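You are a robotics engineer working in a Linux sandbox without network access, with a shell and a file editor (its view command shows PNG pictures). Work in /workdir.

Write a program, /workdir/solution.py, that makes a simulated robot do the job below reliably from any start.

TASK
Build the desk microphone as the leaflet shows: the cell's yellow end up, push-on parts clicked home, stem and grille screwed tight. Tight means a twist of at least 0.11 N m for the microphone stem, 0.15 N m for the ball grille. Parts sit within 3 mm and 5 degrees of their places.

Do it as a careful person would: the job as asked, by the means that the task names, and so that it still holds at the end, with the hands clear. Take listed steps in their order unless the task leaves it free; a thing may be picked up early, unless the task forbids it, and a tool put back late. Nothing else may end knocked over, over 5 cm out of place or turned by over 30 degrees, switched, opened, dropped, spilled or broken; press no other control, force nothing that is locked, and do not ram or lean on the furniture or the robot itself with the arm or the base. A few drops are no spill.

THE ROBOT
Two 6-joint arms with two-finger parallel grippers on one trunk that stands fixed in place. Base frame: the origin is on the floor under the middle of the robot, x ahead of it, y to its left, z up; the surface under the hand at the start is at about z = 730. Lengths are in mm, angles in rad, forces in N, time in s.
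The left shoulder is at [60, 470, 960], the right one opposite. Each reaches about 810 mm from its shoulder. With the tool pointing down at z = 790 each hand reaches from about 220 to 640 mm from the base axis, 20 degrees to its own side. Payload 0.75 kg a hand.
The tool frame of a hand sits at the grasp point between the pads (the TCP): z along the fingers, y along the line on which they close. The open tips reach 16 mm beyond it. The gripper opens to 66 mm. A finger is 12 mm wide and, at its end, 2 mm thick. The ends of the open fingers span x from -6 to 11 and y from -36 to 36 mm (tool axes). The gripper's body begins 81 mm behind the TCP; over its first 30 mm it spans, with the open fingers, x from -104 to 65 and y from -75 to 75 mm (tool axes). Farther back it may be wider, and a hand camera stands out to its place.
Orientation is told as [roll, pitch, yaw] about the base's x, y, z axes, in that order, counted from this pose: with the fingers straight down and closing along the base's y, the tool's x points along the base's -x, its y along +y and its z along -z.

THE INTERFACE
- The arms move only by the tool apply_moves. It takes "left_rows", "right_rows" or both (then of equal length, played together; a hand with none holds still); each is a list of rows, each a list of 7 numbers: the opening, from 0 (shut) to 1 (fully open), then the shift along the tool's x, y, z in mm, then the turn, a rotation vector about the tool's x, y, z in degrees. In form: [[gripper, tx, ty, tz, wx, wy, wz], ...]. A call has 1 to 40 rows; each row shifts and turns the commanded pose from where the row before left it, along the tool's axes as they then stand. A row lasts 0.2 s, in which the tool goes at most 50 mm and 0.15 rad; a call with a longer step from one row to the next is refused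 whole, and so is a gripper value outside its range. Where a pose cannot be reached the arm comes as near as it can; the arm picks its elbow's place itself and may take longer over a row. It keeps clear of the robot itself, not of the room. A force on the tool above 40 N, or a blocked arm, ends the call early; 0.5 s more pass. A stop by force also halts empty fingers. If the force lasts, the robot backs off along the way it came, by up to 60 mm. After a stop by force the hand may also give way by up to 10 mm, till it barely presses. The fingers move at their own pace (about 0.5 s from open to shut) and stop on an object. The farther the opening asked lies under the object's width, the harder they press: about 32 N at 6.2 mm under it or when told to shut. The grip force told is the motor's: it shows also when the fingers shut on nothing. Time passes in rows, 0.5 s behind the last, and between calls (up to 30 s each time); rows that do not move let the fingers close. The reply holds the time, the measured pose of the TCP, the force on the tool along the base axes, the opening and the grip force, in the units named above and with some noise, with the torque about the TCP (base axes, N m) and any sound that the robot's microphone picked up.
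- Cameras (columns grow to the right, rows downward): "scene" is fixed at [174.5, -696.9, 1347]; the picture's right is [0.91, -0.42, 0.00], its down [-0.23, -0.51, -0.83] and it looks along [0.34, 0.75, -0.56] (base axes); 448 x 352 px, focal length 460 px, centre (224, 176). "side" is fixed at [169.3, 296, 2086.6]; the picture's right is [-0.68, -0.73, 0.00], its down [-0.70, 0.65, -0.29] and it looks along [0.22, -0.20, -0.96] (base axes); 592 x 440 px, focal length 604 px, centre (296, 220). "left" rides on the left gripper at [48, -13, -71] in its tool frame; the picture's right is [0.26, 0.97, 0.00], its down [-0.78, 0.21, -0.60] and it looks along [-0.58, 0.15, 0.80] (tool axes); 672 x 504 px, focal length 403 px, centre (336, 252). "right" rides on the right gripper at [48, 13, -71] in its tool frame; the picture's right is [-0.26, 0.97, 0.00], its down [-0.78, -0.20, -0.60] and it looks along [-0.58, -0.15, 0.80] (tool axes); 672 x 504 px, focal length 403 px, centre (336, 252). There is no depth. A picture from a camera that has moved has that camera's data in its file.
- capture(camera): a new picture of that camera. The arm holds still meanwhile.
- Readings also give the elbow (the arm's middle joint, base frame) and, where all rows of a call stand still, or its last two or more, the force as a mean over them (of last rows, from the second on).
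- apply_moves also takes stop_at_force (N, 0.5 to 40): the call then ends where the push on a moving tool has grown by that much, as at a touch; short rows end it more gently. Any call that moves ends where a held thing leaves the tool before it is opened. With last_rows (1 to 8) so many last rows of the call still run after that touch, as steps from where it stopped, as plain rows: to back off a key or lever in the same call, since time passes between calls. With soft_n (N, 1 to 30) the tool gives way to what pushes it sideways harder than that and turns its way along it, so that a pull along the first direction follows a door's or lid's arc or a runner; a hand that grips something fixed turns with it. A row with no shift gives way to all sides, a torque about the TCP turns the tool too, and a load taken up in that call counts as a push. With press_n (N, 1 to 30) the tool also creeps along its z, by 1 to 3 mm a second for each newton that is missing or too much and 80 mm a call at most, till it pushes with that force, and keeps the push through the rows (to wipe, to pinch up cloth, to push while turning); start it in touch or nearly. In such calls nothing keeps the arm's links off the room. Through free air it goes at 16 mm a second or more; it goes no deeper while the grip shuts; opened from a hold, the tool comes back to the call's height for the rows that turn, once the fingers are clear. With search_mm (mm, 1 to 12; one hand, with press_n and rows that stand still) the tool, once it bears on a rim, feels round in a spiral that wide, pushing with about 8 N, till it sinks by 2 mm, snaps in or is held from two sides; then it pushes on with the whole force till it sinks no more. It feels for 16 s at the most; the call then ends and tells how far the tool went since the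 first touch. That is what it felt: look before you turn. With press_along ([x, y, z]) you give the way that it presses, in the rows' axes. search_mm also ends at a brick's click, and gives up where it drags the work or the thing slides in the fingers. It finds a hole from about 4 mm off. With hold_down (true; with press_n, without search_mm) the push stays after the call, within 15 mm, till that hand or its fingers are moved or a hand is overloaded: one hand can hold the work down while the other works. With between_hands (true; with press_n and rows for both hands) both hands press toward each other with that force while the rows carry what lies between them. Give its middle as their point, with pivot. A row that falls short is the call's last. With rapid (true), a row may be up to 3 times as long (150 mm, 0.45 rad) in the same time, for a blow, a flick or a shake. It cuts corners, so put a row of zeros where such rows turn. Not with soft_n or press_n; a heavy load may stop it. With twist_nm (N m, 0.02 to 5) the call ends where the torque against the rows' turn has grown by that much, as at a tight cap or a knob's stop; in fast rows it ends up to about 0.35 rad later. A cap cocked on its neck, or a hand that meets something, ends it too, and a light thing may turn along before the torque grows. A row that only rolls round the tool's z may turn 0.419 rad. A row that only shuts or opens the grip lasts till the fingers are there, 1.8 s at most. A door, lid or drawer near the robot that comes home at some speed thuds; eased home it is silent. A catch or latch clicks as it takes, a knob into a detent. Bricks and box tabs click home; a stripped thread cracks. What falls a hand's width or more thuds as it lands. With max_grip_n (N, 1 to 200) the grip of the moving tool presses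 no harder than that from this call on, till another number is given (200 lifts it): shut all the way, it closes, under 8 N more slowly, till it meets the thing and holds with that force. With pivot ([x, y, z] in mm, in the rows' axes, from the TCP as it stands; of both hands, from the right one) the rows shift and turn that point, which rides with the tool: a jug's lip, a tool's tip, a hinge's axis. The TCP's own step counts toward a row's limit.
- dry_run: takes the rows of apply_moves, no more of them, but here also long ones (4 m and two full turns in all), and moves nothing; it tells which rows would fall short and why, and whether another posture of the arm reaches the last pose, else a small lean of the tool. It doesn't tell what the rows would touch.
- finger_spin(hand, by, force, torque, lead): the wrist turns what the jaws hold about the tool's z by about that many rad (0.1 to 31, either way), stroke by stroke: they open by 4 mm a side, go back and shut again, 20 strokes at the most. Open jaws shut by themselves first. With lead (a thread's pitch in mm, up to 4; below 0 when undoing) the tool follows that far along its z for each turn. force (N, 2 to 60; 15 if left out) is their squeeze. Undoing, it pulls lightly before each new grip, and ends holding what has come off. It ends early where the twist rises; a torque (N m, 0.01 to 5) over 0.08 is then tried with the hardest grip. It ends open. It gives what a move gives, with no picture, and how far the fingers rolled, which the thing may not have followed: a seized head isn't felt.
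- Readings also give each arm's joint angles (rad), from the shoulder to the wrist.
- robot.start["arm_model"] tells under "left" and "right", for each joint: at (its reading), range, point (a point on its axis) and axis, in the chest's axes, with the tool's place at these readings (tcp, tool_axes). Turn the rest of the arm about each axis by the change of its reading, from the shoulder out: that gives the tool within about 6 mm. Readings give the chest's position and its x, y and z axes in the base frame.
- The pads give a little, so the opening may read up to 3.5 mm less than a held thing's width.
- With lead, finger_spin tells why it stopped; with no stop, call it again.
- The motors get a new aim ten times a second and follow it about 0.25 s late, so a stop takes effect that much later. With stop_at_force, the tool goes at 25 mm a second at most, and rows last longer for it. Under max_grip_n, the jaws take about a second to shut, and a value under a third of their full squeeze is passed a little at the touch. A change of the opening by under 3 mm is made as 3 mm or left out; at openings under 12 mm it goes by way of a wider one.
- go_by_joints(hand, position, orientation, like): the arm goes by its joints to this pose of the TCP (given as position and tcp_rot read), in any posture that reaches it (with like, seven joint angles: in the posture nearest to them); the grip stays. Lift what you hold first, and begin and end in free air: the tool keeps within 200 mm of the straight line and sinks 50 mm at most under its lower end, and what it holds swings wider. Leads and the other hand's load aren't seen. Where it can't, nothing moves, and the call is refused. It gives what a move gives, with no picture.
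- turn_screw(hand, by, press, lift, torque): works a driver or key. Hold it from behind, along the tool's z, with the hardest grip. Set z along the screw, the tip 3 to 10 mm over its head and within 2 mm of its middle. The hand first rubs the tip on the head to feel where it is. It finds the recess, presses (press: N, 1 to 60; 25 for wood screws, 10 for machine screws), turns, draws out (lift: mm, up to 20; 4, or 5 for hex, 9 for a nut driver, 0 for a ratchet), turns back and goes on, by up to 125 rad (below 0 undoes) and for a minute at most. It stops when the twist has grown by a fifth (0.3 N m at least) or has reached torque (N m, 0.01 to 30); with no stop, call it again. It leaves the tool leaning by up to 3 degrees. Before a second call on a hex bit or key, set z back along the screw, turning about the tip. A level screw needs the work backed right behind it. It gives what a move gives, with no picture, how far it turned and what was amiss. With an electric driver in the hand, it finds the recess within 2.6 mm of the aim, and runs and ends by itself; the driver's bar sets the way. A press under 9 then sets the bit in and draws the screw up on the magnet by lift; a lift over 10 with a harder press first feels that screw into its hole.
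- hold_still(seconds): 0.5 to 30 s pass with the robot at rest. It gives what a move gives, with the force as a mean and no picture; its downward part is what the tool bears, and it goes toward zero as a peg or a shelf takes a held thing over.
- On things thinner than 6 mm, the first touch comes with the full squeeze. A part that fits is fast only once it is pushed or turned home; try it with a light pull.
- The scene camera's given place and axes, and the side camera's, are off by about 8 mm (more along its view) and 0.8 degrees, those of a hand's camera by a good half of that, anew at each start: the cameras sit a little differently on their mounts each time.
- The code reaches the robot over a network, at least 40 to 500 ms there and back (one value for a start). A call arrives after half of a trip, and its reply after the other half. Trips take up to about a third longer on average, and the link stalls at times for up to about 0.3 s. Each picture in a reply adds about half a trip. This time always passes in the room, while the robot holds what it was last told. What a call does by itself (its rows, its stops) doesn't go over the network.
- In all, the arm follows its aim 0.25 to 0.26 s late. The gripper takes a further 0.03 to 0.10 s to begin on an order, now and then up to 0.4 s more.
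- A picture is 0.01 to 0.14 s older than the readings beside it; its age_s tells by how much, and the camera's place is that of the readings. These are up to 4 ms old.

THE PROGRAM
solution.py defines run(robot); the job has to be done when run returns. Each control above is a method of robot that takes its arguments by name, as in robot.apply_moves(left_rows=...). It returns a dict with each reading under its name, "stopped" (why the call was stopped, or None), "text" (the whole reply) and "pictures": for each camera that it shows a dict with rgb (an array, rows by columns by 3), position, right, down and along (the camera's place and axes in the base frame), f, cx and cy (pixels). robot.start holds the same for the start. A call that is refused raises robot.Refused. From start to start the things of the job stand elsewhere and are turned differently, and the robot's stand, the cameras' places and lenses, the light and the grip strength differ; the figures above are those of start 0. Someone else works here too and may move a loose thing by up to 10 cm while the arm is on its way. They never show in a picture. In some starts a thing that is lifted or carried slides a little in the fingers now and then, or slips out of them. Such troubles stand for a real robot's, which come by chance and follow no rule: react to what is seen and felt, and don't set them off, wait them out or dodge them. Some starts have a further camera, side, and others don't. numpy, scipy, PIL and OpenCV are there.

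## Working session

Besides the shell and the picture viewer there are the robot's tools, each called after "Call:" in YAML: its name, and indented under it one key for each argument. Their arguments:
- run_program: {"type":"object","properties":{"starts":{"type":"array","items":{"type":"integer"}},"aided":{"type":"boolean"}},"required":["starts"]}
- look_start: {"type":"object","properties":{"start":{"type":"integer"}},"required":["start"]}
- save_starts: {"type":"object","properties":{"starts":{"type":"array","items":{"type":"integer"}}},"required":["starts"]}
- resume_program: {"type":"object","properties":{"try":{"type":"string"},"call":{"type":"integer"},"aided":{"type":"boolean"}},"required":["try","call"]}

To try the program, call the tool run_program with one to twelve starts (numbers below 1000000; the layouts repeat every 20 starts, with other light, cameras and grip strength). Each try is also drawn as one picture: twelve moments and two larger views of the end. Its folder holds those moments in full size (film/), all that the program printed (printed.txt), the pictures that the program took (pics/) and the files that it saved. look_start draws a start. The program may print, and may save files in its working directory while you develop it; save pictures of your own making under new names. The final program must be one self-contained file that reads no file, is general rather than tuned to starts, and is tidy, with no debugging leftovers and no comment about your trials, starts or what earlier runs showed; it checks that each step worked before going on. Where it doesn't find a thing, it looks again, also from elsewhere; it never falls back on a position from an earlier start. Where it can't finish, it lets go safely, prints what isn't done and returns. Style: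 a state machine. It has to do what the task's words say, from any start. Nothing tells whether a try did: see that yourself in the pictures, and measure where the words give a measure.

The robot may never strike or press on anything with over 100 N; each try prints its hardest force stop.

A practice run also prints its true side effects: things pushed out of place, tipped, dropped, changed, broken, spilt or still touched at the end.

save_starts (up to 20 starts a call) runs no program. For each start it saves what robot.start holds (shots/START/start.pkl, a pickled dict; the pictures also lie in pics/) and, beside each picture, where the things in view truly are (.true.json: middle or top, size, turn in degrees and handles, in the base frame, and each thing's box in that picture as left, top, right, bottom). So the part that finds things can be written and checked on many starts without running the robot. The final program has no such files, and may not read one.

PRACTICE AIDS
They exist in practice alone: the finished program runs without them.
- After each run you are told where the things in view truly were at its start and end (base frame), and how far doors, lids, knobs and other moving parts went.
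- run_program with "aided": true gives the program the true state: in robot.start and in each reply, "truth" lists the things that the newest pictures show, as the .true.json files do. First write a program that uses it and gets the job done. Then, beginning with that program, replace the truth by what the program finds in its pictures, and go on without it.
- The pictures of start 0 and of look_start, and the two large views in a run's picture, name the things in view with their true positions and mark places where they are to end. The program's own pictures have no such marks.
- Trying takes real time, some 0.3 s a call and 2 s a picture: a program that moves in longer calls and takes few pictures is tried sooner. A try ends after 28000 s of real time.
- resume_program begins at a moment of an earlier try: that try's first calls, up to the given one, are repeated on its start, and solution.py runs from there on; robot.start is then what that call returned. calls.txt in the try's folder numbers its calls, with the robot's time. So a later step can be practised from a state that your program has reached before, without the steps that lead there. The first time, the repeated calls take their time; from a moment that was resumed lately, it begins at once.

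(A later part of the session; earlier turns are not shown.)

```bash
cd /workdir; wc -l src/*.py; cat src/a_base.py src/b_arm.py src/c_view.py src/d_calib.py
```

```text
  168 src/a_base.py
  228 src/b_arm.py
  122 src/c_view.py
   83 src/d_calib.py
  111 src/e_shapes.py
  117 src/f_things.py
  185 src/g_search.py
  121 src/h_space.py
  234 src/i_plan.py
  188 src/j_hands.py
  369 src/k_job.py
 1926 total
"""Builds the desk microphone with two soft-jointed arms and their hand cameras.

The program is a state machine (class Job).  It calibrates both arms on the
leaflet, finds the parts, draws the base to where a hand can stand upright
over it, and fits the parts in the leaflet's order.  Every state checks its
result by sight, sound or touch before the next one begins.

Lengths are in mm, angles in rad unless named degrees, forces in N.
"""
import contextlib
import copy
import functools
import itertools
from collections import Counter, namedtuple

import cv2
import numpy as np
from scipy.optimize import least_squares
from scipy.spatial import ConvexHull, cKDTree
from scipy.spatial.transform import Rotation


# ---------------------------------------------------------------- geometry

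EX, EY, UP = np.eye(3)
DOWNWARD = np.diag([-1.0, 1.0, -1.0])       # tool axes with the fingers down
BOARD_Z, TABLE_Z = 740.0, 730.0

Pose = namedtuple("Pose", "p R")


class Trouble(Exception):
    """A step did not work; the state machine decides what follows."""


class Stopped(Trouble):
    """The robot ended a move early."""


def vec(*values):
    return np.array(values, float)


def norm(v):
    return np.linalg.norm(v, axis=-1)


def unit(v):
    return v / np.maximum(norm(v), 1e-9)[..., None]


def turn(rotvec):
    return cv2.Rodrigues(np.array(rotvec, float))[0]


def rotvec(R):
    return Rotation.from_matrix(R).as_rotvec()


def rot_y(a):
    c, s = np.cos(a), np.sin(a)
    return np.array([[c, 0, s], [0, 1, 0], [-s, 0, c]])


def rot_z(a):
    c, s = np.cos(a), np.sin(a)
    return np.array([[c, -s, 0], [s, c, 0], [0, 0, 1]])


def tool_axes(roll=0.0, pitch=0.0, yaw=0.0):
    """Tool axes for roll, pitch and yaw in degrees from 'fingers down'."""
    roll, pitch, yaw = np.radians([roll, pitch, yaw])
    return rot_z(yaw) @ rot_y(pitch) @ turn(EX * roll) @ DOWNWARD


def bearing(v):
    return np.arctan2(v[1], v[0])


def wrap(a):
    return (a + np.pi) % (2 * np.pi) - np.pi


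def at_height(p, z):
    return vec(p[0], p[1], z)


def swing(a, b):
    """The least turn that takes direction a to direction b."""
    axis = np.cross(a, b)
    return turn(unit(axis) * np.arctan2(norm(axis), a @ b))


def placed(frame, pose):
    """A pose that is given in a frame's axes, in the axes of the frame's parent."""
    return Pose(frame.p + frame.R @ pose.p, frame.R @ pose.R)


def relative(frame, pose):
    return Pose((pose.p - frame.p) @ frame.R, frame.R.T @ pose.R)


# -------------------------------------------------------------- kinematics

UPPER_ARM, FOREARM, WRIST_TO_TCP = vec(59.55, 0, 300), 300.0, 199.7
JOINT_LOW = vec(-3.05, -1.81, 0.2, -3.05, -1.83, -3.0)
JOINT_HIGH = vec(3.05, 1.22, 2.8, 3.05, 2.19, 3.0)             # a tighter elbow brings the hand against the body
JOINT_STIFFNESS = vec(43, 265, 227, 10.4, 37, 10.4)            # N m / rad
FINGER_END, FULL_OPENING = 15.75, 66.0
CAMERA_TURN = {"left": (-0.5441, -0.4188, 1.2639), "right": (-0.4487, -0.5827, 1.7593)}


def within_limits(q, margin):
    return q is not None and bool(((q > JOINT_LOW + margin) & (q < JOINT_HIGH - margin)).all())


class Chain:
    """One arm's kinematics, with the errors of its joints and mounts.

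    errors: mount turn (3), mount shift (3), offsets of joints 2 to 6 (5),
    camera shift (3) and camera turn (3).  All zero gives the arm as it is read.
    """

    def __init__(self, side, errors=np.zeros(17)):
        self.side, self.errors = side, errors
        self.sign = 1 if side == "right" else -1
        self.mount = turn(errors[0:3])
        self.shoulder = vec(60, -470 * self.sign, 960) + errors[3:6]
        self.offsets = np.r_[0, errors[6:11]]
        self.camera = Pose(vec(48, 12.7 * self.sign, -70.6) + errors[11:14],
                           turn(errors[14:17]) @ turn(CAMERA_TURN[side]))

    def links(self, q):
        """The TCP's pose, and a point on and the direction of each joint axis."""
        q, s = q + self.offsets, self.sign
        upper = self.mount @ rot_z(s * q[0]) @ rot_y(q[1])
        fore = upper @ rot_y(q[2])
        hand = fore @ rot_z(s * q[3]) @ rot_y(q[4])
        elbow = self.shoulder + upper @ UPPER_ARM
        wrist = elbow + fore[:, 2] * FOREARM
        points = np.array([self.shoulder, self.shoulder, elbow, wrist, wrist, wrist])
        axes = np.array([s * self.mount[:, 2], upper[:, 1], upper[:, 1],
                         s * fore[:, 2], hand[:, 1], s * hand[:, 2]])
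        return Pose(wrist + hand[:, 2] * WRIST_TO_TCP, hand @ rot_z(s * q[5])), points, axes

    def tool(self, q):
        return self.links(q)[0]

    def eye(self, q):
        return placed(self.tool(q), self.camera)

    def jacobian(self, q, tip):
        """How a point fixed in the tool shifts (3 rows) and turns (3 rows) with the joints."""
        (p, R), points, axes = self.links(q)
        return np.vstack([np.cross(axes, p + R @ tip - points).T, axes.T])

    def joints(self, p, R):
        """Joint angles for a TCP pose; None if it is out of reach."""
        w = self.mount.T @ (p - R[:, 2] * WRIST_TO_TCP - self.shoulder)
        upper, crook = norm(UPPER_ARM), np.arctan2(UPPER_ARM[0], UPPER_ARM[2])
        cosine = (w @ w - upper ** 2 - FOREARM ** 2) / (2 * upper * FOREARM)
        if abs(cosine) > 1:
            return None
        bend = np.arccos(cosine)
        lift = np.arctan2(norm(w[:2]), w[2]) - np.arctan2(FOREARM * np.sin(bend), upper + FOREARM * cosine)
        M = (self.mount @ rot_z(bearing(w)) @ rot_y(lift + bend)).T @ R
        return vec(self.sign * bearing(w), lift - crook, bend + crook, self.sign * bearing(M[:, 2]),
                   np.arccos(np.clip(M[2, 2], -1, 1)), self.sign * np.arctan2(M[2, 1], -M[2, 0])) - self.offsets


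# ------------------------------------------------------------------ motion

HARDEST_READING = 35.0          # N; a push ends here, short of the robot's own stop


class Link:
    """The robot and its newest readings; `clicks` counts the fits heard to snap in and not to pop out."""

    def __init__(self, robot):
        self.robot, self.readings, self.clicks = robot, robot.start, 0

    def call(self, control, **arguments):
        try:
            reply = getattr(self.robot, control)(**arguments)
        except self.robot.Refused as refusal:
            raise Trouble(f"{control} was refused: {refusal}")
        if "left_position" in reply:
            self.readings = reply
        heard = str(reply.get("heard") or "")
        self.clicks += heard.count("snap") - heard.count("pop")
        return reply


class Arm:
    """One arm, steered in joint space against the sag and friction of its joints.

    `tip` is the point, fixed in the tool, that the moves place; `aim` holds the
    joint angles last commanded and `goal` the pose that they were meant to give.
    `held` is the thing in the fingers, with its pose in the tool's axes.
    """

    def __init__(self, link, side):
        self.link, self.side, self.held = link, side, None
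        self.read = self.chain = Chain(side)
        self.tip, self.trim, self.gain = np.zeros(3), np.zeros(6), np.ones(3)
        self.opening = min(self.width, FULL_OPENING)
        self.aim, self.goal, self.aim_known = self.q, self.pose, False

    def reading(self, name):
        return np.array(self.link.readings[f"{self.side}_{name}"], float)

    @property
    def width(self):
        return float(self.reading("width"))

    @property
    def q(self):
        """The joint readings, sharpened by the finer reading of the TCP's pose."""
        q = np.delete(self.reading("joint angles"), 2)
        p, R = self.read.tool(q)
        axes = tool_axes(*np.degrees(self.reading("tcp_rot")))
        weight = 1 / np.repeat([50, 0.6], 3)
        A = np.vstack([self.read.jacobian(q, np.zeros(3)) * weight[:, None], np.eye(6)])
        b = np.r_[np.r_[self.reading("position") - p, rotvec(axes @ R.T)] * weight, np.zeros(6)]
        return q + np.linalg.lstsq(A, b, rcond=None)[0]

    @property
    def pose(self):
        """Where the tip truly is, and the tool's true axes."""
        return self.tip_pose(self.q)

    def holds(self):
        return self.held is not None and self.width > 6

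    def tip_pose(self, q):
        p, R = self.chain.tool(q)
        return Pose(p + R @ self.tip, R)

    def use_tip(self, tip):
        self.goal, self.tip = Pose(self.goal.p + self.goal.R @ (tip - self.tip), self.goal.R), tip

    def joints(self, p, R):
        q = self.chain.joints(p - R @ self.tip, R)
        if not within_limits(q, 0.03):
            raise Trouble(f"the {self.side} arm cannot reach that far")
        return q

    def compensate(self, q, motion):
        """The command that brings the joints to q when they arrive with this motion."""
        tool, (shoulder, _, elbow, wrist, *_), axes = self.read.links(q)
        hand = wrist + tool.R[:, 2] * 75
        masses = ((0.8, shoulder + 0.65 * (elbow - shoulder)), (1.1, (elbow + wrist) / 2), (1.1, hand))
        loads = [9.81e-3 * axes[1] @ np.cross(UP, sum(m * (c - pivot) for m, c in borne))
                 for pivot, borne in ((shoulder, masses), (elbow, masses[1:]))]
        sag = vec(0, 2.1 * loads[0], 2.3 * loads[1], 0, 0, 0)
        friction = vec(5, 4 + loads[0], 6.5, 2.5, 2, 4.3)
        return q + 1e-3 * (friction * np.clip(motion / 0.003, -1, 1) - sag) + self.trim

    def play(self, steps, **options):
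        """Plays shifts and turns (in degrees) along the tool's axes."""
        rows = np.c_[np.full(len(steps), self.opening / FULL_OPENING), steps].tolist()
        for i in range(0, len(rows), 40):
            reply = self.link.call("apply_moves", **{self.side + "_rows": rows[i:i + 40]}, **options)
            if reply["stopped"]:
                self.aim, self.goal, self.trim, self.aim_known = self.q, self.pose, np.zeros(6), False
                raise Stopped(f"the {self.side} arm was stopped: {reply['stopped']}")

    def send(self, stops, pace=35.0, rest=0):
        """Commands straight lines in joint space, at most `pace` mm a row, then `rest` still rows."""
        path = [self.aim]
        for a, b in zip([self.aim, *stops], stops):
            poses = [self.read.tool(q) for q in np.linspace(a, b, 9)]
            rows = 8 * max(max(norm(u.p - v.p) / pace, norm(rotvec(u.R.T @ v.R)) / 0.12)
                           for u, v in zip(poses, poses[1:]))
            path += list(np.linspace(a, b, int(rows) + 2)[1:])
        poses = [self.read.tool(q) for q in path]
        steps = [relative(a, b) for a, b in zip(poses, poses[1:])]
        self.play([[*p, *np.degrees(rotvec(R))] for p, R in steps] + [[0] * 6] * rest)
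        self.aim = path[-1]

    def synchronise(self):
        """Makes the robot's commanded pose equal to `aim` again, as it is not after a stop."""
        q = self.compensate(self.q, 0)
        p, R = self.read.tool(q)
        try:
            reply = self.link.call("go_by_joints", hand=self.side, position=p.tolist(),
                                   orientation=Rotation.from_matrix(R @ DOWNWARD).as_euler("xyz").tolist(),
                                   like=np.insert(q, 2, 0).tolist())
        except Trouble:
            return
        self.aim, self.aim_known = q, not reply["stopped"]

    def sweep(self, stops):
        """Goes through free air by these joint vectors, and comes to rest at the last."""
        self.trim = np.zeros(6)
        if not self.aim_known:
            self.synchronise()
        motions = np.diff([self.q, *stops], axis=0) / 5
        self.goal = self.tip_pose(stops[-1])
        self.send([self.compensate(q, motion) for q, motion in zip(stops, motions)], rest=2)
        if np.abs(self.q - stops[-1]).max() > 0.1:
            self.aim_known = False
            raise Trouble(f"the {self.side} arm did not get where it was sent")

    def glide(self, p, pace=15.0):
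        """Moves the tip on a straight line, keeping the tool's axes."""
        start, R = self.goal
        path = [self.joints(point, R) for point in np.linspace(start, p, int(norm(p - start) / pace) + 2)]
        self.goal = Pose(p, R)
        self.send([self.compensate(b, b - a) for a, b in zip(path, path[1:])])

    def steer(self, p, gain):
        """Bends the wrist, whose joints stick least, so that the tip comes over p."""
        J = self.chain.jacobian(self.q, self.tip)[:2, 3:5]
        change = gain * np.linalg.solve(J.T @ J + 40 ** 2 * np.eye(2), J.T @ (p - self.pose.p)[:2])
        self.trim[3:5] = np.clip(self.trim[3:5] + change, -0.1, 0.1)

    def advance(self, p):
        """Moves the tip to p, and trims the joints that trail for the next move."""
        self.glide(p)
        self.trim += 0.6 * np.clip(self.joints(*self.goal) - self.q, -0.02, 0.02)

    def lower(self, p, tolerance=0.7):
        """Brings the tip straight down onto p; returns how far above p it has come to rest."""
        owed, height = 0.0, self.pose.p[2] - p[2]
        for count in range(24):
            step = np.clip(0.45 * height, min(2.5, height), max(7, height - 25)) if height > 0.5 else 0
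            if height - step > 12:
                self.advance(at_height(p, self.goal.p[2] - step))
            else:
                self.glide(at_height(p, self.goal.p[2] - step))
            miss = self.pose.p - p
            owed, height = max(0, owed + step - height + miss[2]), miss[2]
            if owed > 10 or height < 0.5 and (norm(miss[:2]) < tolerance or count > 16):
                break
            if height < 12:
                self.steer(p, 0.7)
        return height

    def bear(self, p, force):
        """Commands the tip to p, on its way down, with a downward push on top of that."""
        self.goal = Pose(p, self.goal.R)
        q = self.joints(*self.goal)
        deflection = 1e-3 * force * self.chain.jacobian(self.q, self.tip)[2] / JOINT_STIFFNESS
        self.send([self.compensate(q, q - self.joints(p + 3 * UP, self.goal.R)) - deflection])

    def wiggle(self):
        """Rolls the wrist to and fro about the tip, so that a part that bears on a rim slides off it."""
        J = self.chain.jacobian(self.q, self.tip)[:2]
        stroke = 0.25 * np.r_[0, 0, 0, np.linalg.solve(J[:, 3:5], -J[:, 5]), 1]
        self.send([self.aim + stroke * share for share in (1, -1, 1, -1, 0)])

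    def push(self, p, most, axis=UP, wiggles=0):
        """Goes down an axis to p, or till a click, with up to `most` N; returns how far above p it ends."""
        force, lead, clicks = 0.0, np.clip(self.goal.p[2] - self.pose.p[2], -4, 4), self.link.clicks
        for _ in range(80):
            z = self.pose.p[2]
            if z < p[2] + 0.3 or self.link.clicks > clicks or self.reading("ft_force")[2] > HARDEST_READING:
                break
            track = p + axis * (z - p[2])
            self.bear(at_height(track, z + lead - 2), force)
            self.steer(track, 0.4)
            if z - self.pose.p[2] > 1.2:
                force = max(0, force - 4)
            elif force < most:
                force += 2
            elif wiggles and z > p[2] + 2.5:
                self.wiggle()
                wiggles -= z - self.pose.p[2] < 1.5
            else:
                break
        return self.pose.p[2] - p[2]

    def relax(self):
        """Commands the posture that the arm has, so that it presses on nothing."""
        self.goal, self.trim = self.pose, np.zeros(6)
        self.send([self.compensate(self.q, 0)], pace=10)

    def roll(self, angle, pace=0.2):
        """Turns the tool clockwise about its z."""
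        rows = int(abs(angle) / pace) + 1
        self.play([[0, 0, 0, 0, 0, np.degrees(angle / rows)]] * rows)
        step = Pose(np.zeros(3), rot_z(angle))
        self.aim, self.goal = self.read.joints(*placed(self.read.tool(self.aim), step)), placed(self.goal, step)

    def set_opening(self, opening, squeeze=200):
        self.opening = float(np.clip(opening, 0, FULL_OPENING))
        self.play([[0] * 6], max_grip_n=squeeze)

    def look(self):
        picture = self.link.call("capture", camera=self.side)["pictures"][self.side]
        R = np.array([picture[k] for k in ("right", "down", "along")]).T @ self.read.camera.R.T
        q = self.read.joints(picture["position"] - R @ self.read.camera.p, R)
        if q is None or np.abs(q - self.q).max() > 0.02:
            q = self.q
        return View(picture, self.chain, q, self.width, self.gain)


# ---------------------------------------------------------------- pictures

MAT_COLOUR, FAINT_EDGE = vec(98, 121, 141), 0.25
MATERIALS = {           # ranges of redness, blueness and brightness (see View.tones)
    "mat": ((-0.22, -0.16), (0.11, 0.17), (4.2, 5.4)),
    "wood": ((0.13, 0.22), (-0.35, -0.19), (4.5, 5.6)),
    "green": ((-1.4, -0.45), (-0.8, -0.25), (3.0, 5.6)),
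    "blue": ((-0.5, -0.15), (0.25, 0.55), (3.0, 5.3)),
    "orange": ((0.28, 0.9), (-1.2, -0.25), (3.3, 5.5)),
    "yellow": ((0.0, 0.3), (-1.7, -0.47), (3.8, 5.6)),
    "brass": ((0.0, 0.4), (-1.4, -0.45), (3.4, 4.8)),
    "dark": ((-0.17, 0.12), (-0.25, 0.15), (2.0, 4.05)),
    "knurl": ((-0.15, 0.15), (-0.2, 0.15), (2.0, 4.25)),
    "grey": ((-0.12, 0.1), (-0.15, 0.11), (2.6, 4.7)),
    "slate": ((-0.05, 0.05), (-0.02, 0.09), (4.0, 4.75)),
    "white": ((-0.05, 0.06), (-0.05, 0.05), (4.8, 6.0)),
    "steel": ((-0.09, 0.1), (-0.14, 0.07), (4.2, 6.0)),
    "mesh": ((-0.04, 0.07), (-0.04, 0.07), (3.9, 5.4)),
    "mirror": ((-0.09, 0.1), (-0.14, 0.09), (4.9, 6.0)),        # where it faces the ceiling
}
TONE_RANGES, TONE_SLACK = np.float32(list(MATERIALS.values())), np.float32([0.035, 0.04, 0.15])
MAT, WOOD, *PART_MATERIALS, MIRROR = range(len(MATERIALS))


def finger_corners(width, depth):
    """Corners of the +y finger's cross-section this far behind its end (tool axes)."""
    return np.array([[x, width / 2 + y, FINGER_END - depth]
                     for x in (8.06 + 0.206 * depth, -1.75 - 0.349 * depth)
                     for y in (0.096 * depth, 2.07 + 0.429 * depth)])


def sample(image, uv, border=cv2.BORDER_REPLICATE):
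    """The image's values at pixel positions of any array shape."""
    flat = np.clip(uv, -1e4, 1e4).astype(np.float32).reshape(-1, 2)
    padded = np.vstack([flat, np.zeros((-len(flat) % 1024 or 1024, 2), np.float32)]).reshape(-1, 1024, 2)
    values = cv2.remap(image, padded, None, cv2.INTER_LINEAR, borderMode=border)
    return values.reshape(-1, *image.shape[2:])[:len(flat)].reshape(*uv.shape[:-1], *image.shape[2:])


class View:
    """A hand camera's picture and the arm posture that it was taken in."""

    def __init__(self, picture, chain, q, width, gain):
        self.rgb = np.ascontiguousarray(picture["rgb"], np.uint8)
        self.focal, self.centre = picture["f"], vec(picture["cx"], picture["cy"]) - 0.5
        self.q, self.width, self.gain, self.fields = q, width, gain, {}
        self.place(chain)

    def place(self, chain):
        """Sets the camera's pose by these kinematics and masks the hand's own fingers."""
        self.side, self.eye, self.tool = chain.side, chain.eye(self.q), chain.tool(self.q)
        self.unhidden = np.full(self.rgb.shape[:2], 255, np.uint8)
        root = vec(29, self.width / 2 + 30, -46)
        corners = np.vstack([finger_corners(self.width, 0), finger_corners(self.width, 68), root])
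        for mirror in (1, -1):
            self.cover(self.tool.p + corners * (1, mirror, 1) @ self.tool.R.T)

    def cover(self, points):
        """Masks the hull of these points."""
        outline = cv2.convexHull(self.project(points).round().astype(np.int32))
        self.unhidden = cv2.polylines(cv2.fillConvexPoly(self.unhidden.copy(), outline, 0), [outline], True, 0, 7)

    def from_tool(self):
        """This view with the tool's axes in place of the base's."""
        view = copy.copy(self)
        view.eye, view.tool = relative(self.tool, self.eye), Pose(np.zeros(3), np.eye(3))
        return view

    def project(self, points):
        local = (points - self.eye.p) @ self.eye.R
        return local[..., :2] / np.maximum(local[..., 2:], 1.0) * self.focal + self.centre

    def rays(self, uv):
        local = (uv - self.centre) / self.focal
        return unit(np.concatenate([local, np.ones_like(local[..., :1])], -1)) @ self.eye.R.T

    def on_level(self, uv, z):
        """Where the rays through these pixels meet a level plane."""
        rays = self.rays(uv)
        return self.eye.p + rays * (z - self.eye.p[2]) / np.minimum(rays[..., 2:], -0.05)

    def shows(self, uv):
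        return sample(self.unhidden, uv, cv2.BORDER_CONSTANT) == 255

    def edge_field(self, blur, tint):
        """Each pixel's edge direction (as a doubled angle), scaled to 1 on the ridge of an edge.

        With `tint` over 1, changes of hue count for more and those of brightness for less.
        """
        if (blur, tint) not in self.fields:
            root = np.sqrt(np.float32(self.rgb * self.gain + 20))
            grey = root.mean(-1, keepdims=True)
            smooth = cv2.GaussianBlur(grey / tint + (root - grey) * tint, (0, 0), blur)
            gx, gy = (cv2.Sobel(smooth, -1, d, 1 - d, ksize=1) * blur for d in (1, 0))
            xx, yy, xy = (gx * gx).sum(-1), (gy * gy).sum(-1), (gx * gy).sum(-1)
            ridge = cv2.dilate(xx + yy, np.ones((int(4 * blur) | 1,) * 2)) + FAINT_EDGE ** 2
            self.fields[blur, tint] = np.dstack([(xx - yy) / ridge, 2 * xy / ridge])
        return self.fields[blur, tint]

    def tones(self):
        """Each pixel's redness, blueness and brightness, on log scales."""
        r, g, b = np.log(cv2.GaussianBlur(self.rgb * self.gain, (0, 0), 0.8) + 12).transpose(2, 0, 1)
        return np.dstack([r - g, b - g, (r + g + b) / 3]).astype(np.float32)

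    def likeness(self, uv, materials):
        """How well the picture's colours at these pixels suit these materials (0 to 1)."""
        tones, ranges = sample(self.tones, uv), TONE_RANGES[materials]
        beyond = (tones - np.clip(tones, ranges[..., 0], ranges[..., 1])) / TONE_SLACK
        return np.exp(-0.5 * np.einsum("...c,...c->...", beyond, beyond))


def white_balance(views):
    """The gain that gives the mat in one camera's pictures its known colour."""
    pixels = np.vstack([view.rgb[::6, ::6][view.unhidden[::6, ::6] > 0] for view in views]).astype(float)
    r, g, b = pixels.T
    bluish = (b > 1.2 * r) & (b < 1.9 * r) & (g > 50)
    if bluish.sum() < 1000:
        raise Trouble("the mat was not seen")
    return MAT_COLOUR / np.median(pixels[bluish], 0)


# ------------------------------------------------------------- calibration
# The leaflet is flat and rich in detail.  Marks matched between pictures of it,
# from varied postures of both arms, give the errors of joints and mounts.

LEAFLET_LEAN, LEAFLET_SIZE, LEAFLET_FOOT_Z = np.radians(30), (420.0, 297.0), 746.0
LEAFLET_AXES = rot_y(LEAFLET_LEAN) @ np.array([-EY, UP, -EX]).T      # across, up the sheet, facing
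ERROR_SPREAD = np.repeat([0.006, 0.04, 6, 0.07, 4, 0.008], [2, 1, 3, 5, 3, 3])


def sheet_points(foot_x, coordinates):
    return vec(foot_x, 0, LEAFLET_FOOT_Z) + coordinates @ LEAFLET_AXES[:, :2].T


def flatten(view, foot_x):
    """The view as seen square on to the leaflet's plane: grey image, mask and source pixels."""
    grid = np.stack(np.meshgrid(np.arange(-400, 400, 0.8), np.arange(-50, 360, 0.8)), -1)
    uv = view.project(sheet_points(foot_x, grid))
    grey = sample(cv2.cvtColor(view.rgb, cv2.COLOR_RGB2GRAY), uv)
    mask = cv2.erode(view.shows(uv).astype(np.uint8), np.ones((13, 13)))
    white = np.percentile(grey[mask > 0], 90) if mask.any() else 255
    return np.clip(grey * (230.0 / max(white, 20)), 0, 255).astype(np.uint8), mask, uv.astype(np.float32)


def match_marks(views, foot_x, tolerance):
    """Rows [view a, view b, pixel in a, pixel in b] of marks that lie on one plane."""
    sift, matcher, marks, rows = cv2.SIFT_create(700), cv2.BFMatcher(), [], []
    for view in views:
        grey, mask, uv = flatten(view, foot_x)
        keys, descriptors = sift.detectAndCompute(grey, mask)
        places = np.array([k.pt for k in keys]).reshape(-1, 2) - 0.25
        marks.append((places, descriptors, sample(uv, places)))
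    for a, b in itertools.combinations(range(len(views)), 2):
        if min(len(marks[a][0]), len(marks[b][0])) < 20:
            continue
        pairs = np.array([(m.queryIdx, m.trainIdx) for m, n in matcher.knnMatch(marks[a][1], marks[b][1], k=2)
                          if m.distance < 0.75 * n.distance]).reshape(-1, 2)
        if len(pairs) < 15:
            continue
        _, agree = cv2.findHomography(marks[a][0][pairs[:, 0]], marks[b][0][pairs[:, 1]], cv2.RANSAC, tolerance)
        if agree is not None and agree.sum() >= 15:
            pairs = pairs[agree.ravel() > 0]
            pairs = pairs[::len(pairs) // 60 + 1]
            rows += [[a, b, *marks[a][2][i], *marks[b][2][j]] for i, j in pairs]
    return np.array(rows).reshape(-1, 6)


def calibrate(views):
    """Returns both arms' chains and the middle of the leaflet's foot."""
    def chains(x):
        return {"left": Chain("left", x[:17] * ERROR_SPREAD), "right": Chain("right", x[17:34] * ERROR_SPREAD)}

    def trace(x):
        """Each mark's place on the leaflet by its first view, and its error in the second."""
        arms = chains(x)
        places, axes = map(np.array, zip(*[arms[view.side].eye(view.q) for view in views]))
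        rays = np.einsum("nij,nj->ni", axes[first], directions)
        height = (places[first] - sheet_points(x[34], np.zeros(2))) @ LEAFLET_AXES[:, 2]
        points = places[first] - rays * (height / (rays @ LEAFLET_AXES[:, 2]))[:, None]
        local = np.einsum("nij,ni->nj", axes[second], points - places[second])
        return points, local[:, :2] / local[:, 2:] * focal - (marks[:, 4:] - centre)

    def misfit(x):
        return trace(x)[1]

    x, focal, centre = np.r_[np.zeros(34), 570], views[0].focal, views[0].centre
    for tolerance, scales in ((2.0, (50, 5, 1)), (1.5, (0.5,))):
        marks = match_marks(views, x[34], tolerance)
        if len(marks) < 300:
            raise Trouble("the leaflet was not seen well enough to calibrate the arms")
        first, second = marks[:, :2].T.astype(int)
        directions = np.c_[(marks[:, 2:4] - centre) / focal, np.ones(len(marks))]
        for scale in scales:
            for _ in range(3):
                weight = 0.5 / np.sqrt(1 + (norm(misfit(x)) / scale) ** 2)[:, None] / scale
                x = least_squares(lambda x: np.r_[(misfit(x) * weight).ravel(), x[:34]], x,
                                  method="lm", max_nfev=3 * len(x)).x
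        for view in views:
            view.place(chains(x)[view.side])
    if np.median(norm(misfit(x))) > 1.0:
        raise Trouble("the calibration does not fit the pictures")
    return chains(x), vec(x[34], np.percentile(trace(x)[0][norm(misfit(x)) < 1, 1], [0.5, 99.5]).mean())
```

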